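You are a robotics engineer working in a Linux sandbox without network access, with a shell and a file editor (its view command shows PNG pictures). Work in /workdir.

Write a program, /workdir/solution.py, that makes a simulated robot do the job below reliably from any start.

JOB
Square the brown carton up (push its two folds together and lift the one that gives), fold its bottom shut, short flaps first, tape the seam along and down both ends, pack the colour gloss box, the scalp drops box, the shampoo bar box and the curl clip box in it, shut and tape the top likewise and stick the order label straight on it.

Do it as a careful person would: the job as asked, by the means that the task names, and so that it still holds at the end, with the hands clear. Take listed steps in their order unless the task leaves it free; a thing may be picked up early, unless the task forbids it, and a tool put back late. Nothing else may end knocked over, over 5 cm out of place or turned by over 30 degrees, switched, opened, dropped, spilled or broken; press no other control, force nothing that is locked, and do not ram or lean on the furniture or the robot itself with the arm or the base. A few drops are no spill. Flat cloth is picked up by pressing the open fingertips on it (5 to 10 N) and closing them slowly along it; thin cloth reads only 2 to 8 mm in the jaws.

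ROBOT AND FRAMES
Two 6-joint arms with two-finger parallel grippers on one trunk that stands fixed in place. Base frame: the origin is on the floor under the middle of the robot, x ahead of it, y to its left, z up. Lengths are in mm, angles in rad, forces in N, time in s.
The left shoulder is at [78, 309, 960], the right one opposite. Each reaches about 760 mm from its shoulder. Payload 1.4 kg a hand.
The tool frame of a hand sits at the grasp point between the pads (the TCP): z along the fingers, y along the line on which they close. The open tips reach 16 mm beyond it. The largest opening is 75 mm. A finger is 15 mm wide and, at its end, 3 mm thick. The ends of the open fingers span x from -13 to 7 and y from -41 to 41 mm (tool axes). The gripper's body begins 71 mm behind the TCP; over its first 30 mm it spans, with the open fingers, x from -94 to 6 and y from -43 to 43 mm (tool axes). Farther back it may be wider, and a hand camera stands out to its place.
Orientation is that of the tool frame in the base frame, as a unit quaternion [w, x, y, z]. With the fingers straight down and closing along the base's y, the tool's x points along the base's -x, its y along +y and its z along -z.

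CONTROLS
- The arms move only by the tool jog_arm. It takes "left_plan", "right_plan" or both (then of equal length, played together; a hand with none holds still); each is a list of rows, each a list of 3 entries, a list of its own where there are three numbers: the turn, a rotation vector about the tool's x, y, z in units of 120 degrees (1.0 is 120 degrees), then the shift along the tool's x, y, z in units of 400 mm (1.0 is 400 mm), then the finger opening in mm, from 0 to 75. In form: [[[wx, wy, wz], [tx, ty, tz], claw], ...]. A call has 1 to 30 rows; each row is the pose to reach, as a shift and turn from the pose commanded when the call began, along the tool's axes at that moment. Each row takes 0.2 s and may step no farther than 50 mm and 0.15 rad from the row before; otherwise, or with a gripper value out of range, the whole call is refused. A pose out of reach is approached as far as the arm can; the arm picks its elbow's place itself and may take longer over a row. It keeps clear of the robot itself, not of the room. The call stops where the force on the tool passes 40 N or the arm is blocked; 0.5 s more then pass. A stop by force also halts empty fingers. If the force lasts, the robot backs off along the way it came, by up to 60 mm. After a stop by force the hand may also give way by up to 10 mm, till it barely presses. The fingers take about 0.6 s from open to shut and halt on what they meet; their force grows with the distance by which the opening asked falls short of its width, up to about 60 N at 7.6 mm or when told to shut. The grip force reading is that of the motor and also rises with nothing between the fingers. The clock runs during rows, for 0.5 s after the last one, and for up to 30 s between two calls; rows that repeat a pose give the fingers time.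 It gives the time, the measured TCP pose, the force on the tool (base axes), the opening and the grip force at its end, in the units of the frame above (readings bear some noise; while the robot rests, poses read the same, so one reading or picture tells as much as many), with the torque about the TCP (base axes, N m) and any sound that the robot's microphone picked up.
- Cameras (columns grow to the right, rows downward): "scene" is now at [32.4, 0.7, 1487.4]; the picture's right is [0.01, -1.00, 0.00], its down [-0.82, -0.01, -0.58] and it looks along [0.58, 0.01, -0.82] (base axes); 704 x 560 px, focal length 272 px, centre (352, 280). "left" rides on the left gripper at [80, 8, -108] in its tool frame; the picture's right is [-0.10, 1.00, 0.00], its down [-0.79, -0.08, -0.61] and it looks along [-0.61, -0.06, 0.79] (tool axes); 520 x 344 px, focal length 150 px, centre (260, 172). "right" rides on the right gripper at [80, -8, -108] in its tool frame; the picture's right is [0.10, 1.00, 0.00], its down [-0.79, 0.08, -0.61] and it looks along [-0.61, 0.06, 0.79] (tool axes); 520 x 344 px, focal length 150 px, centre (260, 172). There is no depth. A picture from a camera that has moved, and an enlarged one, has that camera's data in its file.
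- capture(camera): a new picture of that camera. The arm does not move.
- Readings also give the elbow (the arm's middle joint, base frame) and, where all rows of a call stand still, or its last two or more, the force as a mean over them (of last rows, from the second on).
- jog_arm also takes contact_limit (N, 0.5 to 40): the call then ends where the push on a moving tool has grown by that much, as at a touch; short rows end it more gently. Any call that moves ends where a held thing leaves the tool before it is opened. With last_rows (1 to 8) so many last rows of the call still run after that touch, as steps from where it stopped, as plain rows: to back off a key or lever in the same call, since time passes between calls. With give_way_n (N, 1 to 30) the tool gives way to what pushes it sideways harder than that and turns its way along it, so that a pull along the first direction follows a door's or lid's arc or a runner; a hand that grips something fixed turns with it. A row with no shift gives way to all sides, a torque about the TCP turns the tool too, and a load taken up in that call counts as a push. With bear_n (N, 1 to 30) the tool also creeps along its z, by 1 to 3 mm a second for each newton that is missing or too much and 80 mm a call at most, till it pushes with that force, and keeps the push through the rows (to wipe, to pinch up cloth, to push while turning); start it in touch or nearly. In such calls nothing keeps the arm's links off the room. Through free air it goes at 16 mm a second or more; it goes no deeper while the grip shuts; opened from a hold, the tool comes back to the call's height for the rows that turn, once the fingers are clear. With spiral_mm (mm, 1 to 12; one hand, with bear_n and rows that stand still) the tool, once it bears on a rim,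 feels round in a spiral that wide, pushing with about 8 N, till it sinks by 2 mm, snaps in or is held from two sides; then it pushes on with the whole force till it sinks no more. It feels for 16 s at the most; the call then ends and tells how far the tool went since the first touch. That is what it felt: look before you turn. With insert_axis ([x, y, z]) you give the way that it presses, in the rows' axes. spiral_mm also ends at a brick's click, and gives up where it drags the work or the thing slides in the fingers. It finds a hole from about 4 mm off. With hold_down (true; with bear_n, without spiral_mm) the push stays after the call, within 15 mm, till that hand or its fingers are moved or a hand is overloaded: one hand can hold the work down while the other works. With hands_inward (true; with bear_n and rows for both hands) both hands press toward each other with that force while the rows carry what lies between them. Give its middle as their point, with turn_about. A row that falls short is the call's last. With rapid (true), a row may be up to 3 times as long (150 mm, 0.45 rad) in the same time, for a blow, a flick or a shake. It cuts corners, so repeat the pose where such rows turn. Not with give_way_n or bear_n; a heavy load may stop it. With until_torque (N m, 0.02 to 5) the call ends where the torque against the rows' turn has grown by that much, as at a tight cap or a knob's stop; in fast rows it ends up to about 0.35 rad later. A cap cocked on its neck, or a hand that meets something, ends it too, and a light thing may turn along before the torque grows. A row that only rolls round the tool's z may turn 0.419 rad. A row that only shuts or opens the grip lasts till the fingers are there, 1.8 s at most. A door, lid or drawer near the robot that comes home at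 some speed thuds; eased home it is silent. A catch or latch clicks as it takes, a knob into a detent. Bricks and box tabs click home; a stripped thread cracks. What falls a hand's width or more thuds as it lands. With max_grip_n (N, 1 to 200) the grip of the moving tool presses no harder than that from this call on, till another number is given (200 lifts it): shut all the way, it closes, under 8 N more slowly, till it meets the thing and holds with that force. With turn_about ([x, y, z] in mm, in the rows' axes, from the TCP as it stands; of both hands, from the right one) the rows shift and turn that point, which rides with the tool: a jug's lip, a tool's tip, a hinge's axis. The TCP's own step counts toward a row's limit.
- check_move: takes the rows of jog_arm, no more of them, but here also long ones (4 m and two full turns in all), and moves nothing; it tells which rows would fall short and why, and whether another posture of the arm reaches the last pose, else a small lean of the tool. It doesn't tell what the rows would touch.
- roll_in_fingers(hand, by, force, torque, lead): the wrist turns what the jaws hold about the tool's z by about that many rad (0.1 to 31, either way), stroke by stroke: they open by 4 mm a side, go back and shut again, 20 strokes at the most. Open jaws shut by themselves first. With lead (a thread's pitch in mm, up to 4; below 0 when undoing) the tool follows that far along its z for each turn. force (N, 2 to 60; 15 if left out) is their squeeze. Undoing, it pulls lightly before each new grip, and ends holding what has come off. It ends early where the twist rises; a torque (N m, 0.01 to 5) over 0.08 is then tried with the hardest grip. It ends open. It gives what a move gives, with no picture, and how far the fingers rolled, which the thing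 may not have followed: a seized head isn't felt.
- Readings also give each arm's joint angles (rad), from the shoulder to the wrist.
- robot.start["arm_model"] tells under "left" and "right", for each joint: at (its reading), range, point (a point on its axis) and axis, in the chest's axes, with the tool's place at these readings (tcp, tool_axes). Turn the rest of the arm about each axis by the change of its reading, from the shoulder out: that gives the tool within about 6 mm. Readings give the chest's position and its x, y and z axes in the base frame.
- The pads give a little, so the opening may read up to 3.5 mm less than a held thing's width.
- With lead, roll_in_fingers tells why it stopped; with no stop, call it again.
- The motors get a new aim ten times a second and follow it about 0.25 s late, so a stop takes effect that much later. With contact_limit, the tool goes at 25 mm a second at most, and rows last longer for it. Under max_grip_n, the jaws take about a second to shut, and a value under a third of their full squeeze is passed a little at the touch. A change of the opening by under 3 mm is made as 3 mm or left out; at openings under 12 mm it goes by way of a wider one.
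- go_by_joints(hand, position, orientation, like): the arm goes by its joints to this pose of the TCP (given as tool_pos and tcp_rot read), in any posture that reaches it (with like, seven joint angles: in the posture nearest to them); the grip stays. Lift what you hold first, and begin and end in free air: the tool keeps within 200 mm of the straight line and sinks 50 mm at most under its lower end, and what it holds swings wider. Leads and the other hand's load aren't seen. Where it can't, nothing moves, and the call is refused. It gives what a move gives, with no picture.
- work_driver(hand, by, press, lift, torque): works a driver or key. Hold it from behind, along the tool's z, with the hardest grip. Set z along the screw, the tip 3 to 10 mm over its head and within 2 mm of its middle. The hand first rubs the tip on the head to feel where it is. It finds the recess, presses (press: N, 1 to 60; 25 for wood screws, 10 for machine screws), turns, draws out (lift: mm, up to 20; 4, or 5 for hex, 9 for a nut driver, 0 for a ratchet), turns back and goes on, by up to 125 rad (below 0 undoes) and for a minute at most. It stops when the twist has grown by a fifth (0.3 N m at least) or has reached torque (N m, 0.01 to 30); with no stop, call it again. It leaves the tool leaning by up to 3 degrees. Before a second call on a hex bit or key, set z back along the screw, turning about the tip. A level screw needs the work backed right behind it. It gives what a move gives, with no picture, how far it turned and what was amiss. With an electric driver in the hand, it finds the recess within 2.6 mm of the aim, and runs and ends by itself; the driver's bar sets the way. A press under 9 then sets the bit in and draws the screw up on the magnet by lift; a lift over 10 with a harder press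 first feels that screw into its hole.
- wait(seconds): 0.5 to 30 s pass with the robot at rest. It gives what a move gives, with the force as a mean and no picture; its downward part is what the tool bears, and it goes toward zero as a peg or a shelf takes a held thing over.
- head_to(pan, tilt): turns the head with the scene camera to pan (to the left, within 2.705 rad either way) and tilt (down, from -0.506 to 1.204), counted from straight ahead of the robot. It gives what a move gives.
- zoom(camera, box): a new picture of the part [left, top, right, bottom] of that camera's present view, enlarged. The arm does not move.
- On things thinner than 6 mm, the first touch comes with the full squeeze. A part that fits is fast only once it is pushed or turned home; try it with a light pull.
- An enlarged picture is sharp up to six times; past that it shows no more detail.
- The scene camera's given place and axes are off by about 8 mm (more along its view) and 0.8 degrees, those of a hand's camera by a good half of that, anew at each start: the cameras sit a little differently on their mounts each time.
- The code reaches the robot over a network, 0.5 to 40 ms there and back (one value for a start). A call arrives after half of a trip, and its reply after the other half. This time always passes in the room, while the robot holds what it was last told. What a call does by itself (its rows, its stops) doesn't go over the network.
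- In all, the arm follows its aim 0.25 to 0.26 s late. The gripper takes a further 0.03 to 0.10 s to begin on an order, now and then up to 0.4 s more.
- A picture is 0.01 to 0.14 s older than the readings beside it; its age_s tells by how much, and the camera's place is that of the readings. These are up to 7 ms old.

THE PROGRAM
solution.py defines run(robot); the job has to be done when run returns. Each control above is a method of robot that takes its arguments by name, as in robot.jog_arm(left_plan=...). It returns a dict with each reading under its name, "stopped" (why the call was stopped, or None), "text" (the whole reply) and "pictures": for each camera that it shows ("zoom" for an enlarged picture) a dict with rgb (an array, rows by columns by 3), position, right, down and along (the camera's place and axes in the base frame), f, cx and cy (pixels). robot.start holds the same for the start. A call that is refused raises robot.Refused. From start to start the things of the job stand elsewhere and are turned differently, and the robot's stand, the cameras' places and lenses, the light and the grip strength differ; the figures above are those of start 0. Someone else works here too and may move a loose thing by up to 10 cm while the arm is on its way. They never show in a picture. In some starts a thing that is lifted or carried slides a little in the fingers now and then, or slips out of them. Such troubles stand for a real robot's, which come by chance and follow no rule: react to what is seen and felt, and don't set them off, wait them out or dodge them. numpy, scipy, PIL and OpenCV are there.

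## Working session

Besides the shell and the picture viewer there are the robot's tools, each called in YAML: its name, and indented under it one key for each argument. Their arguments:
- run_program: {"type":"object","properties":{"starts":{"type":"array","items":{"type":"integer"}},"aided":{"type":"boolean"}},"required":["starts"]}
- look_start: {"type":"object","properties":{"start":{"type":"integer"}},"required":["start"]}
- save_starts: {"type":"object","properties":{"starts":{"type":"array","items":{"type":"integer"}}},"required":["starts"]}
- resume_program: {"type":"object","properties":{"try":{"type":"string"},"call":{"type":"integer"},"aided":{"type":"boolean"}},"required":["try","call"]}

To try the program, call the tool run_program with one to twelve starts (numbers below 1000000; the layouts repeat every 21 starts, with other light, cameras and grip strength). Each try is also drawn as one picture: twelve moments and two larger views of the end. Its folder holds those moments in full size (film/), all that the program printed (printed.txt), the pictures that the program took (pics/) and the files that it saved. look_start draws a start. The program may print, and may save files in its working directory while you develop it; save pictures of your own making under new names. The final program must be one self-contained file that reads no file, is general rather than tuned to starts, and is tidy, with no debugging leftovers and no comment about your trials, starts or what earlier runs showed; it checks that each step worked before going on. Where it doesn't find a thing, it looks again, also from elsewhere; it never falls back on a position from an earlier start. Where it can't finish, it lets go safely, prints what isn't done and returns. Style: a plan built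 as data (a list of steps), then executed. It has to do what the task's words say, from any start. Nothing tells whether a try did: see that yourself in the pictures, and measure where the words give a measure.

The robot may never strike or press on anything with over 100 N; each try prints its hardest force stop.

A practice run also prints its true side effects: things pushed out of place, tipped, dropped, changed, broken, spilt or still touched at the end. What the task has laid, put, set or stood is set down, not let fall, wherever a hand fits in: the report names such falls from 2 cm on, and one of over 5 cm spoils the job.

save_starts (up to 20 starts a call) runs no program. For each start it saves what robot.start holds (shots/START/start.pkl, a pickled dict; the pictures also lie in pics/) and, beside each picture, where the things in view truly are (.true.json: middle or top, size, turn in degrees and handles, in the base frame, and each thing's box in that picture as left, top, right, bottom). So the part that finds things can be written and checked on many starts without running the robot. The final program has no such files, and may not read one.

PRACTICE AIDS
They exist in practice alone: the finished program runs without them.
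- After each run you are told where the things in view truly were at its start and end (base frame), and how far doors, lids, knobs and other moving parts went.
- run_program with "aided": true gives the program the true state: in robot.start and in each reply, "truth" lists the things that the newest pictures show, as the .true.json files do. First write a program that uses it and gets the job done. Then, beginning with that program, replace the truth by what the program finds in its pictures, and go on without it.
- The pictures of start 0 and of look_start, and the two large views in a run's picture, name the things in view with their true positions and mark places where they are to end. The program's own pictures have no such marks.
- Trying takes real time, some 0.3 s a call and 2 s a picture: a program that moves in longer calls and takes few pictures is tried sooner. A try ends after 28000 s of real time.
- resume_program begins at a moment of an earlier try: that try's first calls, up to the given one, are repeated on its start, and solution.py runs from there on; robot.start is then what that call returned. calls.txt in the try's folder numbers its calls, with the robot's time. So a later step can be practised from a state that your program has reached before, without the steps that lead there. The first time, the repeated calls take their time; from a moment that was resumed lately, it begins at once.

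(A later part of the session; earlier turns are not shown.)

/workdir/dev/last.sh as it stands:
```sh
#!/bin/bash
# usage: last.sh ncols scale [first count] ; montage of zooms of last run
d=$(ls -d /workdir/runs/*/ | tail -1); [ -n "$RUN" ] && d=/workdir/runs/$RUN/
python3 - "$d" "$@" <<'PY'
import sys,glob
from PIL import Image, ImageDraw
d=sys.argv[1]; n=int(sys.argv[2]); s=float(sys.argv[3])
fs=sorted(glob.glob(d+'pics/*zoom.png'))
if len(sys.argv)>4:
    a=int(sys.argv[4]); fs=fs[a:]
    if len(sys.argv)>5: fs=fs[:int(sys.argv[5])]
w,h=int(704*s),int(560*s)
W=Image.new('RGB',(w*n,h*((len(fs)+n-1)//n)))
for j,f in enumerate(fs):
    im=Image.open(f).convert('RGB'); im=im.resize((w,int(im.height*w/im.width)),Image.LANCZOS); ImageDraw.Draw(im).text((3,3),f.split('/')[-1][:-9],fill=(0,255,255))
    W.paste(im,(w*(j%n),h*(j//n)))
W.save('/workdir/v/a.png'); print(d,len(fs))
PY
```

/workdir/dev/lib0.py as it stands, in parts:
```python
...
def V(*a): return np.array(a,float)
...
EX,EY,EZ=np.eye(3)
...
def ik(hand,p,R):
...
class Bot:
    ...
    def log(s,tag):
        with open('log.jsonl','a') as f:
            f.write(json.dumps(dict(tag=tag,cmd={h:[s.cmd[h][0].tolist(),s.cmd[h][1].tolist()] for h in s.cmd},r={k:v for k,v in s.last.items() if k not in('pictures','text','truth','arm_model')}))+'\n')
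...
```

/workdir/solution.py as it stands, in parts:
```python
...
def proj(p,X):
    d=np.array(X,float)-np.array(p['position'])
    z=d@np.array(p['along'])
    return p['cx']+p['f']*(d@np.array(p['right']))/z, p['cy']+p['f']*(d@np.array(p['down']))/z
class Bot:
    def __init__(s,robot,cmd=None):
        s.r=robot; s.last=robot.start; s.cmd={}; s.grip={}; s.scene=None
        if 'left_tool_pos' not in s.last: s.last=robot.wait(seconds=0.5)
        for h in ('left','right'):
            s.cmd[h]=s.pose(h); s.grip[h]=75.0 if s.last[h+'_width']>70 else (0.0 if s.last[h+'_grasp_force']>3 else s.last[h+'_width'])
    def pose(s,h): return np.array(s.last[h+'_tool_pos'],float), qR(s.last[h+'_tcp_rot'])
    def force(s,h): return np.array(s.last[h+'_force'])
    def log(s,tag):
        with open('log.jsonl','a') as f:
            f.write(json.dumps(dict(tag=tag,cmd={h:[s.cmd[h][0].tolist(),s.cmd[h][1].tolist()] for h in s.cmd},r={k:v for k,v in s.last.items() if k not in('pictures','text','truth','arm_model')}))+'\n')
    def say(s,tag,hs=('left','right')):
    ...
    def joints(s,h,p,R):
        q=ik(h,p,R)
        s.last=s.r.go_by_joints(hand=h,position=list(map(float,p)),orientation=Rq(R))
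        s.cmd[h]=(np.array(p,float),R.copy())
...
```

run_program:
  starts: [12]
  aided: true

```text
start 12: the program ran to its end; ended at 100 s after 64 calls; force stops 0; side effects: po gun is still touched; picture: runs/008_start12/film.png
truly, at the start (base frame, mm): brown carton middle [440.0, -145.0, 742.0], turned -90.0 degrees; colour gloss box middle [359.0, 245.0, 758.0], turned 14.0 degrees; brown carton inside top [398.0, -145.0, 818.0], turned -90.0 degrees; scalp drops box middle [491.0, 96.0, 758.0], turned 84.0 degrees; shampoo bar box middle [310.0, 81.0, 755.0], turned -53.0 degrees; curl clip box middle [533.0, 201.0, 752.0], turned -28.0 degrees; order label middle [590.0, 80.0, 815.0], turned -90.0 degrees; brown carton left bottom flap middle [358.0, -110.0, 748.0], turned to 0.0 degrees (shut 90.0, open 0.0); brown carton front bottom flap middle [354.0, -145.0, 742.0], turned to 0.0 degrees (shut 90.0, open 0.0); brown carton left wall middle [440.0, -110.0, 748.0], turned to 2.0 degrees (shut 90.0, open 0.0); brown carton back bottom flap middle [354.0, -295.0, 751.0], turned to 0.0 degrees (shut 90.0, open 0.0); brown carton left top flap middle [522.0, -110.0, 748.0], turned to 0.0 degrees (shut 90.0, open 0.0); brown carton front top flap middle [526.0, -145.0, 742.0], turned to 0.0 degrees (shut 90.0, open 0.0); brown carton back wall middle [440.0, -295.0, 751.0], turned to 178.0 degrees (shut 90.0, open 0.0); brown carton back top flap middle [526.0, -295.0, 751.0], turned to 0.0 degrees (shut 90.0, open 0.0); label feeder middle [616.0, 80.0, 777.0], turned -90.0 degrees
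truly, at the end (base frame, mm): brown carton middle [443.0, -146.0, 742.0], turned -89.0 degrees; colour gloss box middle [359.0, 245.0, 758.0], turned 14.0 degrees; brown carton inside top [401.0, -147.0, 818.0], turned -89.0 degrees; scalp drops box middle [491.0, 96.0, 758.0], turned 84.0 degrees; shampoo bar box middle [310.0, 81.0, 755.0], turned -53.0 degrees; curl clip box middle [533.0, 201.0, 752.0], turned -28.0 degrees; order label middle [590.0, 80.0, 815.0], turned -90.0 degrees; red tape gun middle [464.0, -540.0, 769.0], turned 10.0 degrees; brown carton right wall middle [447.0, -332.0, 744.0], turned to 2.0 degrees (shut 90.0, open 0.0); brown carton right bottom flap middle [365.0, -333.0, 744.0], turned to -0.0 degrees (shut 90.0, open 0.0); brown carton back wall middle [446.0, -296.0, 751.0], turned to 178.0 degrees (shut 90.0, open 0.0); brown carton left wall middle [443.0, -111.0, 748.0], turned to 2.0 degrees (shut 90.0, open 0.0); brown carton left bottom flap middle [360.0, -113.0, 748.0], turned to 0.0 degrees (shut 90.0, open 0.0); brown carton back bottom flap middle [360.0, -298.0, 751.0], turned to 0.0 degrees (shut 90.0, open 0.0); label feeder middle [616.0, 80.0, 777.0], turned -90.0 degrees; brown carton back top flap middle [533.0, -295.0, 751.0], turned to 0.0 degrees (shut 90.0, open 0.0)
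truly, parts that move: brown carton left bottom flap turns from 90 (shut) to 0 (open) degrees: 0 at the start, 0 to 0 on the way, 0 at the end; brown carton front bottom flap turns from 90 (shut) to 0 (open) degrees: 0 at the start, 0 to 0 on the way, 0 at the end; brown carton left wall turns from 90 (shut) to 0 (open) degrees: 2 at the start, 2 to 2 on the way, 2 at the end; brown carton back bottom flap turns from 90 (shut) to 0 (open) degrees: 0 at the start, 0 to 0 on the way, 0 at the end; brown carton left top flap turns from 90 (shut) to 0 (open) degrees: 0 at the start, 0 to 0 on the way, 0 at the end; brown carton front top flap turns from 90 (shut) to 0 (open) degrees: 0 at the start, 0 to 0 on the way, 0 at the end; brown carton back wall turns from 90 (shut) to 0 (open) degrees: 178 at the start, 178 to 178 on the way, 178 at the end; brown carton back top flap turns from 90 (shut) to 0 (open) degrees: 0 at the start, 0 to 0 on the way, 0 at the end
!! reach push90 left -1
!! reach push120 left -1
!! reach  left -1
!! reach  left -1
!! reach down left -1
!! reach push30 left -1
!! reach push60 left -1
!! reach push90 left -1
!! reach push120 left -1
!! reach  left -1
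```

```bash
cd /workdir; dev/last.sh 4 0.5; d=$(ls -d runs/*/ | tail -1); ls $d; cat $d/out.txt
```

```text
/workdir/runs/008_start12/ 12
calls.txt
film
film.png
log.jsonl
out.txt
pics
printed.txt
solution.py
down t=72.0 l p=[441.8  -5.7 757.1] err=[ 1.8  6.5 19.3] rerr=[ 1.2 -0.3 -0.3] F=[ 2.4 -0.5  9.8] w=0.0 g=43.8 
down t=72.0 r p=[ 438.  -429.9  755.2] err=[-2.  -2.1 17.4] rerr=[-0.7  0.7 -0.6] F=[ 2.5 -1.2  8.9] w=0.0 g=41.1 
push30 t=73.5 l p=[443.8 -31.6 757.9] err=[ 3.8 29.6 20.4] rerr=[4.3 0.4 0.6] F=[-12.1  13.7   6.2] w=0.0 g=42.9 
push30 t=73.5 r p=[ 439.2 -422.7  755.1] err=[ -0.8 -43.9  17.6] rerr=[-7.4  0.4 -0.2] F=[  5.9 -11.1   8.5] w=0.0 g=41.4 
   T bc left wall [441.0, -117.0, 748.0] {'now': 2.0}
push60 t=74.8 l p=[442.4 -37.7 758.8] err=[ 2.4 52.4 21.6] rerr=[8.5 1.7 0.7] F=[-13.5  20.9  10.9] w=0.0 g=43.3 
push60 t=74.8 r p=[ 439.8 -418.   754.6] err=[ -0.2 -68.1  17.4] rerr=[-11.6  -0.1  -0.8] F=[  3.8 -16.7   9.9] w=0.0 g=41.2 
   T bc left wall [442.0, -121.0, 748.0] {'now': 2.0}
push90 t=76.0 l p=[437.4 -39.6 760.2] err=[-2.6 79.5 23.3] rerr=[14.1  4.   0.3] F=[-3.5 18.4 14.9] w=0.0 g=42.9 
push90 t=76.0 r p=[ 440.1 -415.7  754. ] err=[  0.1 -94.8  17.1] rerr=[-16.5  -0.5  -0.8] F=[  2.1 -23.1  10.9] w=0.0 g=40.6 
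   T bc left wall [442.0, -121.0, 748.0] {'now': 2.0}
push120 t=77.2 l p=[438.3 -36.7 759. ] err=[ -1.7 111.4  22.6] rerr=[18.   4.5  0.3] F=[-0.6 17.5 16.7] w=0.0 g=43.1 
push120 t=77.2 r p=[ 440.6 -413.9  753.9] err=[   0.6 -122.    17.5] rerr=[-21.5  -0.5  -1.1] F=[  1.1 -24.5  11.7] w=0.0 g=40.9 
   T bc left wall [442.0, -121.0, 748.0] {'now': 2.0}
down t=82.5 l p=[436.9  11.8 755.9] err=[-3.1 21.3 18.9] rerr=[3.7 0.4 0.3] F=[ 1.1 -1.8  2.7] w=0.0 g=43.7 
down t=82.5 r p=[ 439.  -439.4  755.6] err=[-1.  -8.9 18.6] rerr=[-2.1  1.   0.1] F=[0.1 1.2 5.8] w=0.0 g=41.4 
push30 t=84.1 l p=[443.7 -24.2 754.7] err=[ 3.7 34.3 18.1] rerr=[ 4.3 -1.1  0.3] F=[-11.2   9.3   5.3] w=0.0 g=43.5 
push30 t=84.1 r p=[ 440.6 -430.8  755.1] err=[  0.6 -49.3  18.5] rerr=[-7.1 -0.7 -0.5] F=[  6.5 -12.8   9.6] w=0.0 g=41.4 
   T bc left wall [443.0, -116.0, 748.0] {'now': 2.0}
push60 t=85.3 l p=[444.  -32.4 754.9] err=[ 4.  55.1 18.7] rerr=[7.3 0.1 0.8] F=[-13.   17.7   9. ] w=0.0 g=43.0 
push60 t=85.3 r p=[ 443.2 -419.9  755. ] err=[  3.2 -67.4  18.8] rerr=[-10.4  -1.5  -0.5] F=[  4.3 -16.1   9.4] w=0.0 g=41.4 
   T bc left wall [443.0, -120.0, 748.0] {'now': 2.0}
push90 t=86.5 l p=[442.6 -34.6 756.2] err=[ 2.6 82.  20.6] rerr=[12.2  2.2  1.3] F=[-13.8  25.2  14.3] w=0.0 g=43.2 
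push90 t=86.5 r p=[ 443.6 -417.4  754.1] err=[  3.6 -94.   18.5] rerr=[-15.4  -1.9  -0.3] F=[  1.5 -21.9  12.7] w=0.0 g=41.2 
   T bc left wall [443.0, -120.0, 748.0] {'now': 2.0}
push120 t=87.7 l p=[440.9 -36.5 756.8] err=[  0.9 109.2  21.8] rerr=[17.2  4.5  2.1] F=[-15.3  29.8  19.2] w=0.0 g=42.6 
push120 t=87.7 r p=[ 443.8 -414.7  753.5] err=[   3.8 -120.4   18.5] rerr=[-20.9  -2.   -0.4] F=[  0.6 -26.3  14.7] w=0.0 g=41.0 
   T bc left wall [443.0, -120.0, 749.0] {'now': 2.0}
down t=93.0 l p=[438.8   5.7 758.5] err=[-1.2 20.7 20.5] rerr=[ 0.5  0.  -0.1] F=[2.3 0.2 8.3] w=0.0 g=43.3 
down t=93.0 r p=[ 438.  -433.   755.3] err=[-2.  -8.  17.3] rerr=[-0.1  0.5  0.5] F=[ 1.3 -0.5  4.6] w=0.0 g=40.9 
push30 t=94.7 l p=[435.7 -11.2 760.7] err=[-4.3 52.7 22.7] rerr=[ 6.3  1.7 -0.3] F=[-5.   8.9 10.9] w=0.0 g=42.8 
push30 t=94.7 r p=[ 439.2 -424.7  755. ] err=[ -0.8 -48.6  17. ] rerr=[-8.3  0.6  0.2] F=[  7.4 -10.2   4.9] w=0.0 g=41.2 
   T bc left wall [443.0, -117.0, 748.0] {'now': 2.0}
push60 t=95.5 l p=[436.2 -15.6 760.6] err=[-3.8 77.2 22.7] rerr=[ 9.5  1.3 -0.1] F=[-2.6  7.9  9.1] w=0.0 g=43.0 
push60 t=95.5 r p=[ 439.8 -420.4  754.8] err=[ -0.2 -73.2  16.9] rerr=[-11.8   0.5   0. ] F=[  5.8 -10.    7.8] w=0.0 g=40.9 
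   T bc left wall [443.0, -117.0, 748.0] {'now': 2.0}
push90 t=96.5 l p=[438.8 -22.4 758.6] err=[-1.2 99.4 20.9] rerr=[12.4  0.5  0.3] F=[-1.3  7.6  8.8] w=0.0 g=43.6 
push90 t=96.5 r p=[ 441.7 -408.6  754.7] err=[  1.7 -90.4  17. ] rerr=[-14.9  -0.1  -0.2] F=[  7.7 -10.9   6.1] w=0.0 g=41.5 
   T bc left wall [443.0, -111.0, 748.0] {'now': 2.0}
push120 t=97.3 l p=[445.1 -21.7 762.8] err=[  5.1 129.   25.4] rerr=[15.5 -0.4  0.5] F=[ 0.2  8.3 11. ] w=0.0 g=42.9 
push120 t=97.3 r p=[ 441.9 -407.6  754.4] err=[   1.9 -118.3   17. ] rerr=[-18.7  -0.1  -0.2] F=[  4.2 -12.7   7.2] w=0.0 g=40.8 
   T bc left wall [443.0, -111.0, 748.0] {'now': 2.0}
```

View /workdir/v/a.png

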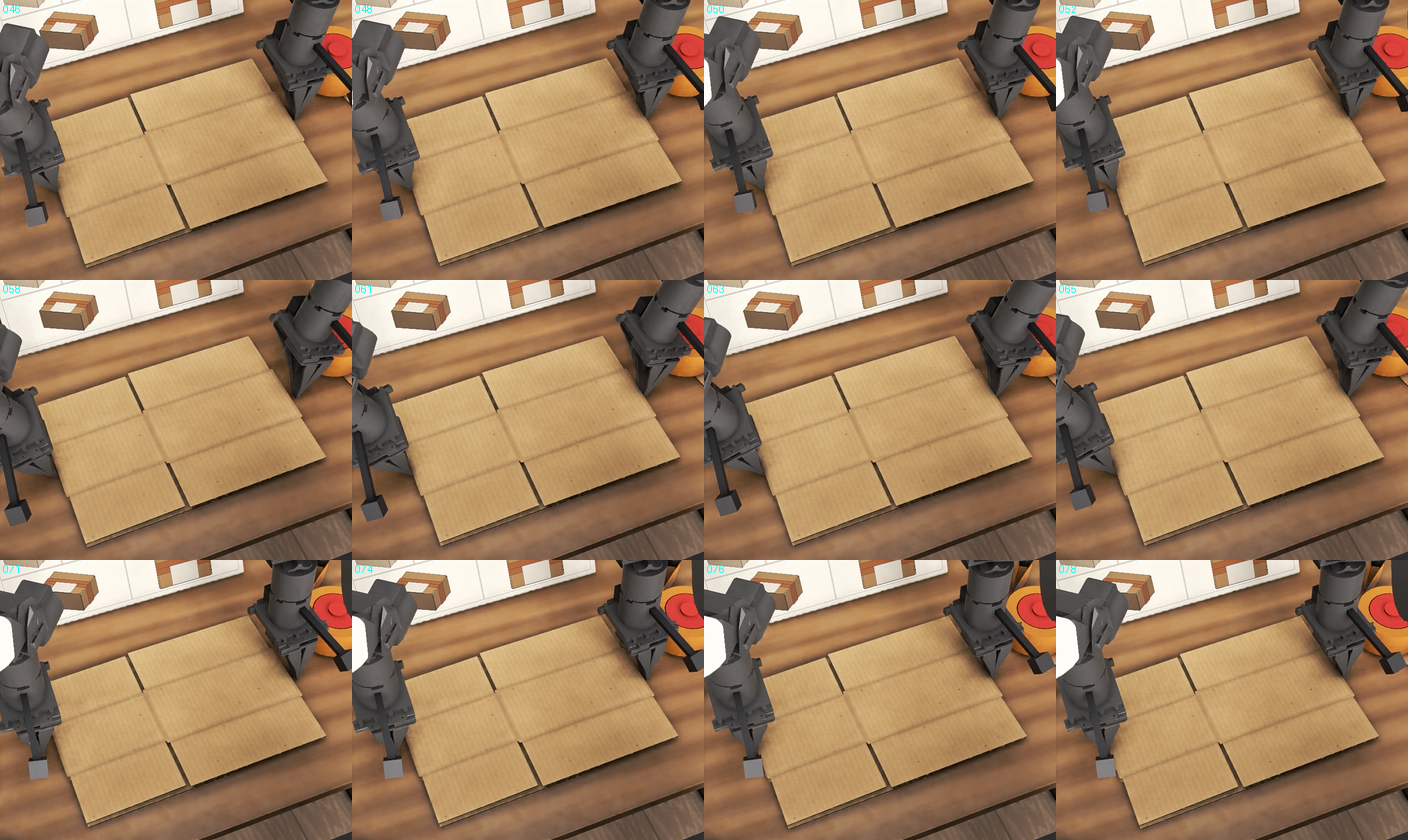

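```bash
cd /workdir; cat > dev/fit.py <<'EOF'
import sys,json,numpy as np
sys.path.insert(0,'/workdir/dev')
from lib0 import *
np.set_printoptions(precision=2,suppress=True,linewidth=200)
def fk(hand,q):
    s=1 if hand=='left' else -1
    R=Rot.from_rotvec([0,0,-s*q[0]]).as_matrix(); o=V(60,300*s,960)
    pts=[o];ax=[-s*EZ]
    y=R[:,1]
    p=o+R@V(20,0,0); pts.append(p); ax.append(y)
    R=R@Rot.from_rotvec([0,q[1],0]).as_matrix(); p=p+R@V(0,0,264); pts.append(p); ax.append(y)
    R=R@Rot.from_rotvec([0,q[2]-np.pi/2,0]).as_matrix(); p=p+R@V(245,0,60); pts.append(p); ax.append(y)
    R=R@Rot.from_rotvec([0,q[3],0]).as_matrix(); p=p+R@V(74,0,0); pts.append(p); ax.append(s*R[:,2])
    R=R@Rot.from_rotvec([0,0,s*(q[4]-np.pi/2)]).as_matrix(); pts.append(p); ax.append(-s*R[:,0])
    R=R@Rot.from_rotvec([-s*q[5],0,0]).as_matrix(); p=p+R@V(166.3,0,-44)
    T=R@np.array([[0,0,1],[0,1,0],[-1,0,0.]])
    J=np.array([np.r_[np.cross(a,p-c)/1000,a] for a,c in zip(ax,pts)]).T
    return p,T,J
if __name__=='__main__':
  L=[json.loads(l) for l in open(sys.argv[1]+'/log.jsonl')]
  for h in ('left','right'):
    E=[];T=[];prev=None
    for i,e in enumerate(L):
        r=e['r']; q=np.delete(r[h+'_joint angles'],2)
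        p,R,J=fk(h,q)
        qc=ik(h,e['cmd'][h][0],np.array(e['cmd'][h][1]))
        if qc is None: continue
        tau=-J.T@np.r_[r[h+'_force'],r[h+'_torque']]
        if 10<i<26 or (i>34 and h=='right' and i<44): print(h[0],i,e['tag'],r['t'],'fk',(p-r[h+'_tool_pos']).round(0),'e',np.degrees(qc-q),'tau',tau,'dir',np.sign(q-prev).astype(int) if prev is not None else '')
        prev=q
        if i<40: E.append(qc-q); T.append(tau)
    E=np.array(E);T=np.array(T)
    for j in range(6):
        k=np.polyfit(E[:,j],T[:,j],1); print(j,k,np.std(T[:,j]-np.polyval(k,E[:,j])))
EOF
python3 dev/fit.py runs/008_start12
```

```text
l 11  29.7 fk [-0.  0. -0.] e [-0.22  0.84 -1.54  2.8  -2.33 -1.41] tau [-1.38 -0.89 -2.66 -1.28  0.01 -0.07] dir [-1  1 -1  1 -1 -1]
l 12  31.0 fk [0. 0. 0.] e [-0.22  0.84 -1.31  1.48 -0.89 -0.55] tau [-1.44 -0.79 -2.26 -1.03  0.06 -0.03] dir [ 0  0 -1  1 -1 -1]
l 13  36.8 fk [0. 0. 0.] e [ 0.36  1.29 -1.7   2.01  1.38  0.79] tau [ 0.71 -1.02 -3.09 -1.92 -0.1   0.25] dir [ 1  1 -1  1  1  1]
l 14  38.1 fk [0. 0. 0.] e [ 0.36  1.29 -1.7   1.6   0.87  0.5 ] tau [ 0.96 -1.   -3.   -1.84 -0.29  0.3 ] dir [0 0 0 1 1 1]
l 15  40.5 fk [-0. -0. -0.] e [-0.65  0.07  0.97  1.72 -3.31 -3.15] tau [0.2  0.73 1.77 1.   0.02 0.14] dir [-1 -1  1 -1 -1 -1]
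l 16  41.9 fk [ 0. -0.  0.] e [-0.65  0.07  0.97  1.49 -1.25 -0.91] tau [-0.26  0.51  1.39  0.87  0.26  0.05] dir [ 0  0  0  1 -1 -1]
l 17  46.0 fk [ 0. -0. -0.] e [ 0.35  1.3  -2.1   2.45  1.34  1.13] tau [ 0.86 -1.13 -3.05 -1.71 -0.1  -0.03] dir [ 1  1 -1  1  1  1]
l 18  47.4 fk [-0. -0.  0.] e [ 0.35  1.3  -2.05  1.94  1.06  0.84] tau [ 0.69 -1.11 -2.91 -1.6  -0.05  0.01] dir [ 0  0 -1  1  1  1]
l 19  48.7 fk [ 0. -0. -0.] e [-0.44  0.96  0.74 -2.79 -2.79 -2.45] tau [-0.2   1.07  1.09  0.06  0.04 -0.11] dir [-1 -1  1 -1 -1 -1]
l 20  50.1 fk [-0.  0. -0.] e [-0.44  0.96  0.62 -1.18 -1.41 -0.84] tau [-0.12  1.06  0.93 -0.04 -0.   -0.11] dir [ 0  0  1 -1 -1 -1]
l 21  55.4 fk [-0.  0. -0.] e [ 0.31  1.47 -1.81  2.14  0.98  1.02] tau [ 0.39 -1.58 -3.61 -2.38  0.01 -0.03] dir [ 1  1 -1  1  1  1]
l 22  56.8 fk [0. 0. 0.] e [ 0.31  1.47 -1.7   1.74  0.92  0.61] tau [ 0.55 -1.46 -3.41 -2.26 -0.1   0.07] dir [ 0  0 -1  1  1  1]
l 23  58.1 fk [ 0.  0. -0.] e [-0.26 -1.59  1.01 -1.99 -1.36 -1.98] tau [-0.6   0.79  2.95  2.08  0.16  0.06] dir [-1 -1  1 -1 -1 -1]
l 24  59.5 fk [-0. -1. -0.] e [-0.26 -1.59  0.89 -1.3  -1.13 -0.6 ] tau [-0.16  0.9   3.07  2.09 -0.06  0.1 ] dir [ 0  0  1 -1 -1 -1]
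l 25  63.8 fk [ 0.  0. -0.] e [ 0.36  1.19 -1.6   1.98  1.14  1.49] tau [ 1.35 -1.18 -3.39 -2.17 -0.1   0.2 ] dir [ 1  1 -1  1  1  1]
0 [40.63 -0.01] 0.662159961249312
1 [-3.02  0.2 ] 1.4050864150085638
2 [69.65  0.38] 1.7199563544427112
3 [ 8.97 -0.55] 1.9745210830382898
4 [-0.27 -0.09] 0.23567509130869538
5 [6.53 0.08] 0.19822632790877182
r 11  29.7 fk [-0.  0.  0.] e [-0.46  1.06 -1.19 -0.42 -2.32  1.  ] tau [-1.79 -0.95 -3.28 -2.16  0.21  0.07] dir [-1  1 -1  1 -1  1]
r 12  31.0 fk [-0. -0.  0.] e [-0.35  1.06 -1.14 -0.42 -1.12  0.6 ] tau [-1.46 -0.83 -2.99 -1.98  0.12  0.11] dir [-1  0 -1  0 -1  1]
r 13  36.8 fk [-0.  0.  0.] e [ 0.41 -1.27  1.16 -1.86  1.43  0.72] tau [ 1.2   0.42  1.85  1.05 -0.44 -0.02] dir [ 1 -1  1 -1  1  1]
r 14  38.1 fk [0. 0. 0.] e [ 0.3  -1.27  1.16 -1.69  1.03  0.72] tau [ 1.21  0.3   2.18  1.3  -0.52  0.01] dir [ 1  0  0 -1  1  0]
r 15  40.5 fk [-0.  0. -0.] e [ 0.35 -0.96  1.35  1.67  1.56 -0.93] tau [ 0.41  0.76  2.23  1.47 -0.12 -0.1 ] dir [ 1 -1  1  1  1 -1]
r 16  41.9 fk [-0.  0.  0.] e [ 0.35 -0.96  1.18  0.87  0.98 -0.64] tau [ 0.45  0.54  1.96  1.45 -0.13 -0.08] dir [ 0  0  1  1  1 -1]
r 17  46.0 fk [-0. -0. -0.] e [-0.53  1.19 -1.41  1.66  0.04 -0.63] tau [-0.38 -1.33 -3.32 -2.12  0.17 -0.02] dir [-1  1 -1  1 -1 -1]
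r 18  47.4 fk [ 0. -0.  0.] e [-0.42  1.08 -1.12  1.14  0.04 -0.63] tau [-0.69 -1.41 -3.54 -2.28  0.32 -0.07] dir [-1  1 -1  1  0  0]
r 19  48.7 fk [ 0. -0. -0.] e [ 0.76 -1.49  1.42 -1.06  2.02  1.73] tau [ 0.05  0.65  2.13  1.27 -0.07  0.08] dir [ 1 -1  1 -1  1  1]
r 20  50.1 fk [0. 0. 0.] e [ 0.76 -1.38  1.24 -1.06  1.33  0.87] tau [ 0.18  0.42  1.94  1.25 -0.12  0.05] dir [ 0 -1  1  0  1  1]
r 21  55.4 fk [ 0.  0. -0.] e [ 0.52  1.02 -1.43  1.51 -1.   -0.89] tau [ 0.81 -0.94 -3.07 -1.96 -0.31 -0.14] dir [ 1  1 -1  1 -1 -1]
r 22  56.8 fk [-0. -0. -0.] e [ 0.52  1.02 -1.43  1.34 -1.   -0.6 ] tau [ 0.78 -1.23 -3.23 -1.93 -0.28 -0.13] dir [ 0  0  0  1  0 -1]
r 23  58.1 fk [-0.  0.  0.] e [-0.11  0.42  1.28 -4.02 -1.78  0.5 ] tau [-0.09  1.14  1.72  0.72 -0.03  0.01] dir [-1 -1  1 -1 -1 -1]
r 24  59.5 fk [0. 0. 0.] e [ 0.    0.42  1.28 -1.96 -0.86  0.5 ] tau [-0.53  0.92  1.49  0.65  0.11 -0.01] dir [-1  0  0 -1 -1  0]
r 25  63.8 fk [ 0.  0. -0.] e [ 0.5   1.47 -1.39  1.98  1.17  0.92] tau [ 0.87 -1.5  -3.48 -2.52 -0.17  0.29] dir [ 1  1 -1  1  1  1]
r 35  79.8 fk [-0. -0. -0.] e [ 0.56  1.61 -0.42  0.89 -0.64 -0.14] tau [-0.49 -1.34 -3.62 -2.77  0.31 -0.3 ] dir [-1  1 -1  1 -1 -1]
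r 36  81.2 fk [-0.  0. -0.] e [-0.06 -1.61 -0.16  2.09 -2.94 -0.89] tau [-0.39 -1.38 -0.51  0.44 -0.01 -0.03] dir [-1 -1 -1  1 -1 -1]
r 37 down 82.5 fk [ 0. -0.  0.] e [ 0.28  1.66  1.76 -3.44 -2.26  0.14] tau [-0.44  2.06  0.68 -0.6   0.24 -0.2 ] dir [-1  1  1 -1 -1 -1]
r 38 push30 84.1 fk [ 0.  0. -0.] e [ 3.63  1.91  3.   -2.49 -6.67  2.37] tau [ 4.    5.81  5.25  1.83 -1.25  0.4 ] dir [ 1 -1  1 -1  1  1]
r 39 push60 85.3 fk [0. 0. 0.] e [ 4.84  2.59  3.33 -2.14 -9.76  3.4 ] tau [ 5.64  5.5   4.91  1.63 -1.8   0.54] dir [ 1 -1  1 -1 -1  1]
r 40 push90 86.5 fk [ 0. -1.  0.] e [  6.67   3.23   3.95  -2.39 -14.64   5.04] tau [ 8.11  6.66  5.31  1.37 -2.87  0.86] dir [ 1 -1  1 -1  1  1]
r 41 push120 87.7 fk [ 0. -0.  0.] e [  8.27   4.17   4.17  -2.96 -20.21   6.22] tau [ 9.91  7.38  5.72  1.29 -3.72  1.02] dir [ 1 -1  1 -1  1  1]
r 42  90.3 fk [ 0. -0. -0.] e [ 0.58  1.74  0.11  0.49 -0.45 -0.04] tau [-0.6  -2.07 -4.13 -3.03  0.24 -0.33] dir [-1  1 -1  1 -1 -1]
r 43  91.7 fk [ 1.  0. -0.] e [ 0.76 -1.63  1.26  1.09  1.02  1.79] tau [ 0.21  0.25  1.99  2.01 -0.03  0.21] dir [ 1 -1  1  1  1  1]
0 [72.34 -0.26] 0.5607427336009936
1 [40.91  0.46] 2.1019626182599733
2 [110.25  -0.51] 0.9235005145717566
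3 [-32.8   -0.37] 1.2661873953156608
4 [10.17  0.03] 0.38011609676999425
5 [ 9.68 -0.04] 0.11148014929690059
```

```bash
cd /workdir
cat > dev/core.py <<'EOF'
import json
import numpy as np
import cv2
from scipy.spatial.transform import Rotation

np.set_printoptions(precision=1, suppress=True, linewidth=200)
EX, EY, EZ = np.eye(3)
DOWN = np.diag([-1.0, 1.0, -1.0])
SIDE = {"left": 1, "right": -1}
LOW = np.array([-2.583, -1.536, 0.30, -1.536, 0.035, -2.059])
HIGH = np.array([3.019, 2.059, 3.054, 1.536, 3.107, 2.059])
STIFFNESS = np.array([80.0, 80.0, 80.0, 10.0, 10.0, 10.0])
FRICTION = np.radians([0.42, 1.3, 1.3, 1.4, 1.0, 0.7])
UPPER_ARM, FOREARM, FOREARM_RISE = 264.0, np.hypot(245, 60), np.arctan2(60, 245)
TIP = 16.0


def P(*a):
    with open('out.txt', 'a') as f: print(*a, file=f)


def vec(*a):
    return np.array(a, float)
V = vec


def unit(v):
    v = np.asarray(v, float)
    return v / np.linalg.norm(v)


def rot(axis, degrees):
    return Rotation.from_rotvec(unit(axis) * np.radians(degrees)).as_matrix()


def rotvec(R):
    return Rotation.from_matrix(R).as_rotvec()


def frame(z, x=None, y=None):
    z = unit(z)
    if x is None:
        x = np.cross(y, z)
    x = unit(x - z * (z @ x))
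    return np.column_stack([x, np.cross(z, x), z])


def inverse(hand, p, R):
    """Joint angles for a tool pose; beyond reach the elbow angle comes out under its limit."""
    s = SIDE[hand]
    z = R[:, 2]
    w = p - 166.3 * z - 44 * R[:, 0] - vec(60, 300 * s, 960)
    yaw = np.arctan2(w[1], w[0])
    out, across = vec(np.cos(yaw), np.sin(yaw), 0), vec(-np.sin(yaw), np.cos(yaw), 0)
    pitch = np.arctan2(-z[2], z @ out)
    r, h = np.hypot(w[0], w[1]) - 20 - 74 * np.cos(pitch), w[2] + 74 * np.sin(pitch)
    span = np.hypot(r, h)
    shoulder = np.arctan2(r, h) - np.arccos(np.clip((UPPER_ARM**2 + span**2 - FOREARM**2) / (2 * UPPER_ARM * span), -1, 1))
    fore = FOREARM_RISE - np.arctan2(h - UPPER_ARM * np.cos(shoulder), r - UPPER_ARM * np.sin(shoulder))
    elbow = fore - shoulder + np.pi / 2 - FOREARM_RISE * 2 * 0 - max(0.0, span - UPPER_ARM - FOREARM) / 100
    x0 = -np.sin(pitch) * out - np.cos(pitch) * EZ
    roll = np.arctan2(R[:, 0] @ np.cross(z, x0), R[:, 0] @ x0)
    return vec(-s * yaw, shoulder, elbow, pitch - fore, np.pi / 2 + s * np.arcsin(np.clip(z @ across, -1, 1)), -s * roll)


def turn_x(a):
    c, s = np.cos(a), np.sin(a)
    return np.array([[1, 0, 0], [0, c, -s], [0, s, c]])


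def turn_y(a):
    c, s = np.cos(a), np.sin(a)
    return np.array([[c, 0, s], [0, 1, 0], [-s, 0, c]])


def turn_z(a):
    c, s = np.cos(a), np.sin(a)
    return np.array([[c, -s, 0], [s, c, 0], [0, 0, 1]])


def chain(hand, q):
    """Tool position and axes, and a point on and the direction of each joint's axis."""
    s = SIDE[hand]
    R0 = turn_z(-s * q[0])
    R1 = R0 @ turn_y(q[1])
    R2 = R1 @ turn_y(q[2] - np.pi / 2)
    R3 = R2 @ turn_y(q[3])
    R4 = R3 @ turn_z(s * (q[4] - np.pi / 2))
    R5 = R4 @ turn_x(-s * q[5])
    base = vec(60, 300 * s, 960)
    shoulder = base + 20 * R0[:, 0]
    elbow = shoulder + UPPER_ARM * R1[:, 2]
    wrist = elbow + R2 @ vec(245, 0, 60)
    hub = wrist + 74 * R3[:, 0]
    tcp = hub + R5 @ vec(166.3, 0, -44)
    axes = np.array([-s * EZ, R0[:, 1], R0[:, 1], R0[:, 1], s * R3[:, 2], -s * R4[:, 0]])
    return tcp, np.column_stack([-R5[:, 2], R5[:, 1], R5[:, 0]]), np.array([base, shoulder, elbow, wrist, hub, hub]), axes


def jacobian(hand, q):
    tcp, _, points, axes = chain(hand, q)
    return np.vstack([np.cross(axes, tcp - points).T / 1000, axes.T])


def margin(hand, p, R):
    q = inverse(hand, p, R)
    return min((q - LOW).min(), (HIGH - q).min())


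def project(pic, X):
    d = np.asarray(X, float) - pic["position"]
    z = d @ pic["along"]
    return np.stack([pic["cx"] + pic["f"] * (d @ pic["right"]) / z, pic["cy"] + pic["f"] * (d @ pic["down"]) / z], -1)


class Way:
    """A waypoint: TCP position, tool axes, opening, and the force and torque to exert there. None keeps the last."""

    def __init__(self, p=None, R=None, grip=None, force=None, torque=None):
        self.p, self.R, self.grip, self.force, self.torque = p, R, grip, force, torque

    def after(self, last):
        return Way(*(getattr(last, k) if getattr(self, k) is None else getattr(self, k) for k in ("p", "R", "grip", "force", "torque")))

    def toward(self, other, f):
        R = self.R @ Rotation.from_rotvec(rotvec(self.R.T @ other.R) * f).as_matrix()
        return Way(self.p + f * (other.p - self.p), R, other.grip, self.force + f * (other.force - self.force), self.torque + f * (other.torque - self.torque))


def tip(p, R, grip=None, force=None, torque=None):
    return Way(p - TIP * R[:, 2], R, grip, force, torque)


class Arm:
    def __init__(self, hand, reading):
        self.hand = hand
        self.read(reading)
        self.command = self.q.copy()
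        self.band = np.array([-FRICTION, FRICTION])
        self.way = np.zeros(6, int)
        self.goal = Way(self.p, self.R, 75.0 if self.width > 70 else 0.0, np.zeros(3), np.zeros(3))

    def read(self, reading):
        w, x, y, z = reading[self.hand + "_tcp_rot"]
        self.p, self.R = vec(*reading[self.hand + "_tool_pos"]), Rotation.from_quat([x, y, z, w]).as_matrix()
        self.q = np.delete(reading[self.hand + "_joint angles"], 2)
        self.width = reading[self.hand + "_width"]

    def load(self, way, q):
        return jacobian(self.hand, q).T @ np.r_[way.force, way.torque] / STIFFNESS

    def commands(self, ways):
        """Joint commands that lead the ways by what friction and the wanted force take."""
        at, out = self.q.copy(), []
        for way in ways:
            q = inverse(self.hand, way.p, way.R)
            moves = np.abs(q - at) > 0.0015
            self.way = np.where(moves, np.sign(q - at), self.way).astype(int)
            at = np.where(moves, q, at)
            lead = np.where(self.way > 0, self.band[1], np.where(self.way < 0, self.band[0], 0))
            out.append(np.clip(at + lead + self.load(way, q), LOW + 0.015, HIGH - 0.015))
        return out

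    def learn(self, before):
        """After a move through free air: take the lag of each joint that slid as its friction."""
        lag = self.command - self.q - self.load(self.goal, self.q)
        for j in range(6):
            short = (inverse(self.hand, self.goal.p, self.goal.R)[j] - self.q[j]) * self.way[j] > 0
            if self.way[j] and (short or abs(self.q[j] - before[j]) > 0.003):
                self.band[int(self.way[j] > 0), j] = self.way[j] * np.clip(self.way[j] * lag[j], 0, 2.2 * FRICTION[j])

    def wrench(self):
        return np.linalg.solve(jacobian(self.hand, self.q).T, STIFFNESS * (self.command - self.q))


class Bot:
    def __init__(self, robot):
        self.robot = robot
        self.last = robot.start if "left_tool_pos" in robot.start else robot.wait(seconds=0.5)
        self.arms = {h: Arm(h, self.last) for h in SIDE}
        self.left, self.right = self.arms["left"], self.arms["right"]
        self.scene = None

    def take(self, reply):
        self.last = reply
        for arm in self.arms.values():
            arm.read(reply)

    def swing(self, hand, p, R):
        arm = self.arms[hand]
        x, y, z, w = Rotation.from_matrix(R).as_quat()
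        arm.command = inverse(hand, p, R)
        self.take(self.robot.go_by_joints(hand=hand, position=[float(v) for v in p], orientation=[float(w), float(x), float(y), float(z)], like=np.insert(arm.command, 2, 0).tolist()))
        arm.goal = Way(p, R, force=np.zeros(3), torque=np.zeros(3)).after(arm.goal)
        arm.way[:] = 0

    def play(self, rows, **options):
        """Send joint commands with openings, cut up to suit the limits of a row and of a call."""
        hands = list(rows)
        poses = {h: [chain(h, self.arms[h].command)[:2] + (None, self.arms[h].command)] for h in hands}
        for i in range(len(rows[hands[0]])):
            parts = 1
            for h in hands:
                p, R = chain(h, rows[h][i][0])[:2]
                parts = max(parts, int(np.linalg.norm(p - poses[h][-1][0]) / 46) + 1, int(np.linalg.norm(rotvec(poses[h][-1][1].T @ R)) / 0.14) + 1)
            for h in hands:
                start, (end, grip) = poses[h][-1][3], rows[h][i]
                for k in range(1, parts + 1):
                    q = start + (end - start) * k / parts
                    poses[h].append(chain(h, q)[:2] + (grip, q))
        done, total = 0, len(poses[hands[0]]) - 1
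        while done < total:
            n = 1
            while n < 30 and done + n < total and all(np.trace(poses[h][done][1].T @ poses[h][done + n + 1][1]) > -0.5 for h in hands):
                n += 1
            plans = {}
            for h in hands:
                p0, R0 = poses[h][done][:2]
                plans[h + "_plan"] = [[(rotvec(R0.T @ R) / np.radians(120)).tolist(), (R0.T @ (p - p0) / 400).tolist(), float(g)] for p, R, g, _ in poses[h][done + 1:done + n + 1]]
            self.take(self.robot.jog_arm(**plans, **options))
            done += n
            for h in hands:
                self.arms[h].command = self.arms[h].q.copy() if self.last["stopped"] else poses[h][done][3]
            if self.last["stopped"]:
                P('STOP', self.last["text"][:300])
                return False
        return True

    def move(self, left=None, right=None, step=35, turn=7, hold=0, exact=0, tag='', **options):
        paths = {}
        for h, ways in (("left", left), ("right", right)):
            if ways is not None:
                paths[h] = [self.arms[h].goal]
                for way in ways if isinstance(ways, list) else [ways]:
                    paths[h].append(way.after(paths[h][-1]))
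        legs = max(map(len, paths.values()))
        fine = {h: [] for h in paths}
        for path in paths.values():
            path += path[-1:] * (legs - len(path))
        for i in range(1, legs):
            n = int(np.ceil(max(max(np.linalg.norm(w[i].p - w[i - 1].p) / step, np.degrees(np.linalg.norm(rotvec(w[i - 1].R.T @ w[i].R))) / turn,
                                    np.linalg.norm(w[i].force - w[i - 1].force) / 3, 1) for w in paths.values()) - 1e-6))
            for h, w in paths.items():
                fine[h] += [w[i - 1].toward(w[i], k / n) for k in range(1, n + 1)]
        for h in fine:
            m = min(margin(h, w.p, w.R) for w in fine[h])
            if m < 0.03: P('!! reach', tag, h, round(m, 2))
        for attempt in range(exact + 1):
            rows, before = {}, {}
            for h, ways in fine.items():
                arm = self.arms[h]
                before[h] = arm.q.copy()
                ways = ways + ways[-1:] * (max(hold, 2) if exact else hold)
                rows[h] = list(zip(arm.commands(ways), (w.grip for w in ways)))
                arm.goal = ways[-1]
            ok = self.play(rows, **options)
            if not ok or not exact:
                break
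            for h in fine:
                self.arms[h].learn(before[h])
            if all(np.linalg.norm(self.arms[h].p - self.arms[h].goal.p) < 1.5 and np.linalg.norm(rotvec(self.arms[h].R.T @ self.arms[h].goal.R)) < 0.012 for h in fine):
                break
            fine = {h: ways[-1:] for h, ways in fine.items()}
        if tag: self.say(tag + (f'({attempt})' if exact else ''), list(fine))
        self.dump()
        return ok

    # ---- development aids
    def dump(self):
        self.calls = getattr(self, 'calls', 0)
        with open('state.jsonl', 'a') as f:
            f.write(json.dumps(dict(t=self.last['t'], arms={h: dict(command=a.command.tolist(), band=a.band.tolist(), way=a.way.tolist(), q=a.q.tolist(), goal=[np.asarray(getattr(a.goal, k)).tolist() for k in ("p", "R", "grip", "force", "torque")]) for h, a in self.arms.items()})) + '\n')

    def restore(self, state):
        for h, s in state['arms'].items():
            a = self.arms[h]; a.command = np.array(s['command']); a.band = np.array(s['band']); a.way = np.array(s['way'])
            g = s['goal']; a.goal = Way(np.array(g[0]), np.array(g[1]), g[2], np.array(g[3]), np.array(g[4]))

    def say(self, tag, hands=SIDE):
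        for h in hands:
            a = self.arms[h]
            P(f"{tag} t={self.last['t']} {h[0]} p={a.p} e={a.p - a.goal.p} re={np.degrees(rotvec(a.R @ a.goal.R.T))} F={np.array(self.last[h + '_force'])} w={a.width}")

    def head(self, pan, tilt):
        self.take(self.robot.head_to(pan=pan, tilt=tilt)); self.scene = None

    def cap(self, cam='scene'):
        r = self.robot.capture(camera=cam); self.truth = r.get('truth'); p = r['pictures'][cam]
        if cam == 'scene': self.scene = p
        else: self.hand = p
        return p

    def zoom(self, X, size, cam='scene', base=None):
        if base is None:
            base = (self.scene if self.scene is not None else self.cap()) if cam == 'scene' else self.cap(cam)
        u, v = project(base, X); H, W = base['rgb'].shape[:2]
        w = min(W, size * base['f'] / ((np.array(X) - base['position']) @ base['along'])); h = w * H / W
        u = np.clip(u, w / 2, W - w / 2); v = np.clip(v, h / 2, H - h / 2)
        r = self.robot.zoom(camera=cam, box=[int(u - w / 2), int(v - h / 2), int(u + w / 2), int(v + h / 2)])
        self.truth = r.get('truth')
        return r['pictures']['zoom']

    def thing(self, name):
        for t in self.truth or []:
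            if t['name'] == name: return t

    def tell(self, *keys):
        P('   T', '; '.join(t['name'].replace('brown carton', 'bc') + ' ' + (str(t['now']) if 'now' in t else str([t.get(k) for k in ('centre', 'yaw', 'tilt')])) for t in self.truth or [] if any(k in t['name'] for k in keys) and 'inside' not in t['name']))
EOF
sed -i 's/ - FOREARM_RISE \* 2 \* 0//' dev/core.py
cat > dev/mk.sh <<'EOF'
#!/bin/bash
# mk.sh files... ; env ST="run call" embeds the arm state of that moment as STATE
cat /workdir/dev/core.py "$@" > /workdir/solution.py
if [ -n "$ST" ]; then python3 - $ST >> /workdir/solution.py <<'PY'
import sys,json,glob
d=glob.glob(f'/workdir/runs/{sys.argv[1]}*')[0]; t=float(sys.argv[2])
S=[json.loads(l) for l in open(d+'/state.jsonl')]
s=[x for x in S if x['t']<=t+0.06][-1]
print('\nSTATE=',repr(s))
c=[l.split() for l in open(d+'/calls.txt')]
c=[x for x in c if x[0].isdigit() and abs(float(x[1])-s['t'])<0.16 and x[3] in('jog_arm','go_by_joints')]
print('resume',d.split('/')[-1],c,file=sys.stderr)
PY
fi
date
EOF
cat > dev/e5.py <<'EOF'
def run(robot):
    b=Bot(robot)
    b.head(-0.35,1.0)
    b.swing('left',V(200,480,950),DOWN); b.swing('right',V(330,-300,950),DOWN)
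    X=V(380,-170,1000)
    cam=b.cap()['position']; v=unit(X-cam)
    z=unit(V(0.6,0.8,0)-v*(v@V(0.6,0.8,0)))
    for R,g in [(frame(z,x=v),75),(frame(z,x=v),0),(frame(z,y=v),0),(frame(z,y=-v),0)]:
        if margin('right',X,R)<0.05: P('skip'); continue
        b.move(right=Way(X,R,g),exact=3,tag='pose'); b.zoom(X-R[:,2]*60,300)
    A=V(440,-35,740); B=V(440,-255,740); C=V(440,-405,740)
    RL=rot(EX,-35)@DOWN; RR=rot(EX,12)@DOWN
    b.move(left=tip(A+V(0,20,100),RL,0),right=tip(C+V(0,-20,100),RR,0),exact=3,tag='above')
    for z in (40,20,10):
        b.move(left=tip(A+V(0,20,z),RL),right=tip(C+V(0,-20,z),RR),exact=3,tag=str(z))
    b.move(left=tip(A+V(0,20,0),RL,force=V(0,0,-2)),right=tip(C+V(0,-20,0),RR,force=V(0,0,-2)),hold=2,tag='table')
    b.move(left=tip(A+V(0,0,0),RL),right=tip(C+V(0,0,0),RR),hold=2,tag='touch',step=5)
    for F in (10,20,27):
        b.move(left=Way(force=V(0,-F,-3)),right=Way(force=V(0,F,0)),hold=2,tag=f'F{F}')
        b.zoom(B+V(0,30,40),520); b.tell('wall')
    for z in (6,12,20):
        b.move(right=tip(C+V(0,0,z),RR,force=V(0,F,1+F*z/370)),hold=2,tag=f'z{z}',step=3)
        b.zoom(B+V(0,30,40),520); b.tell('wall')
EOF
dev/mk.sh dev/e5.py; python3 -c "
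import sys; sys.path.insert(0,'dev')
from core import *
q=vec(.3,.2,1.5,1.0,1.3,.5)
for h in SIDE:
    p,R=chain(h,q)[:2]; print((inverse(h,p,R)-q).round(6)*1000)
"
```

```text
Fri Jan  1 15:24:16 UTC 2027
[ 0.  0.  0. -0.  0.  0.]
[ 0.  0.  0. -0.  0.  0.]
```

run_program:
  starts: [12]
  aided: true

```text
start 12: the program ran to its end; ended at 35 s after 31 calls; force stops 0; side effects: po carton is still touched; po carton right is still touched; picture: runs/009_start12/film.png
truly, at the start (base frame, mm): brown carton middle [440.0, -145.0, 742.0], turned -90.0 degrees; colour gloss box middle [359.0, 245.0, 758.0], turned 14.0 degrees; brown carton inside top [398.0, -145.0, 818.0], turned -90.0 degrees; scalp drops box middle [491.0, 96.0, 758.0], turned 84.0 degrees; shampoo bar box middle [310.0, 81.0, 755.0], turned -53.0 degrees; curl clip box middle [533.0, 201.0, 752.0], turned -28.0 degrees; order label middle [590.0, 80.0, 815.0], turned -90.0 degrees; brown carton left bottom flap middle [358.0, -110.0, 748.0], turned to 0.0 degrees (shut 90.0, open 0.0); brown carton front bottom flap middle [354.0, -145.0, 742.0], turned to 0.0 degrees (shut 90.0, open 0.0); brown carton left wall middle [440.0, -110.0, 748.0], turned to 2.0 degrees (shut 90.0, open 0.0); brown carton back bottom flap middle [354.0, -295.0, 751.0], turned to 0.0 degrees (shut 90.0, open 0.0); brown carton left top flap middle [522.0, -110.0, 748.0], turned to 0.0 degrees (shut 90.0, open 0.0); brown carton front top flap middle [526.0, -145.0, 742.0], turned to 0.0 degrees (shut 90.0, open 0.0); brown carton back wall middle [440.0, -295.0, 751.0], turned to 178.0 degrees (shut 90.0, open 0.0); brown carton back top flap middle [526.0, -295.0, 751.0], turned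 to 0.0 degrees (shut 90.0, open 0.0); label feeder middle [616.0, 80.0, 777.0], turned -90.0 degrees
truly, at the end (base frame, mm): brown carton middle [437.0, -143.0, 750.0], turned -90.0 degrees; colour gloss box middle [359.0, 245.0, 758.0], turned 14.0 degrees; brown carton inside top [395.0, -138.0, 826.0], turned -90.0 degrees; scalp drops box middle [491.0, 96.0, 758.0], turned 84.0 degrees; shampoo bar box middle [310.0, 81.0, 755.0], turned -53.0 degrees; curl clip box middle [533.0, 201.0, 752.0], turned -28.0 degrees; order label middle [590.0, 80.0, 815.0], turned -90.0 degrees; brown carton right wall middle [438.0, -328.0, 766.0], turned to 2.0 degrees (shut 90.0, open 0.0); brown carton left wall middle [437.0, -107.0, 754.0], turned to 2.0 degrees (shut 90.0, open 0.0); brown carton back wall middle [438.0, -292.0, 770.0], turned to 178.0 degrees (shut 90.0, open 0.0); brown carton left bottom flap middle [354.0, -108.0, 754.0], turned to 0.0 degrees (shut 90.0, open 0.0); brown carton left top flap middle [519.0, -107.0, 754.0], turned to 0.0 degrees (shut 90.0, open 0.0); brown carton right bottom flap middle [356.0, -328.0, 766.0], turned to -0.0 degrees (shut 90.0, open 0.0); red tape gun middle [464.0, -536.0, 769.0], turned 10.0 degrees; brown carton back top flap middle [525.0, -291.0, 770.0], turned to 0.0 degrees (shut 90.0, open 0.0); brown carton back bottom flap middle [352.0, -292.0, 770.0], turned to 0.0 degrees (shut 90.0, open 0.0)
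truly, parts that move: brown carton left bottom flap turns from 90 (shut) to 0 (open) degrees: 0 at the start, 0 to 0 on the way, 0 at the end; brown carton front bottom flap turns from 90 (shut) to 0 (open) degrees: 0 at the start, 0 to 0.1 on the way, 0.1 at the end; brown carton left wall turns from 90 (shut) to 0 (open) degrees: 2 at the start, 2 to 2 on the way, 2 at the end; brown carton back bottom flap turns from 90 (shut) to 0 (open) degrees: 0 at the start, 0 to 0 on the way, 0 at the end; brown carton left top flap turns from 90 (shut) to 0 (open) degrees: 0 at the start, 0 to 0 on the way, 0 at the end; brown carton front top flap turns from 90 (shut) to 0 (open) degrees: 0 at the start, 0 to 0 on the way, 0 at the end; brown carton back wall turns from 90 (shut) to 0 (open) degrees: 178 at the start, 178 to 178 on the way, 178 at the end; brown carton back top flap turns from 90 (shut) to 0 (open) degrees: 0 at the start, 0 to 0 on the way, 0 at the end
```

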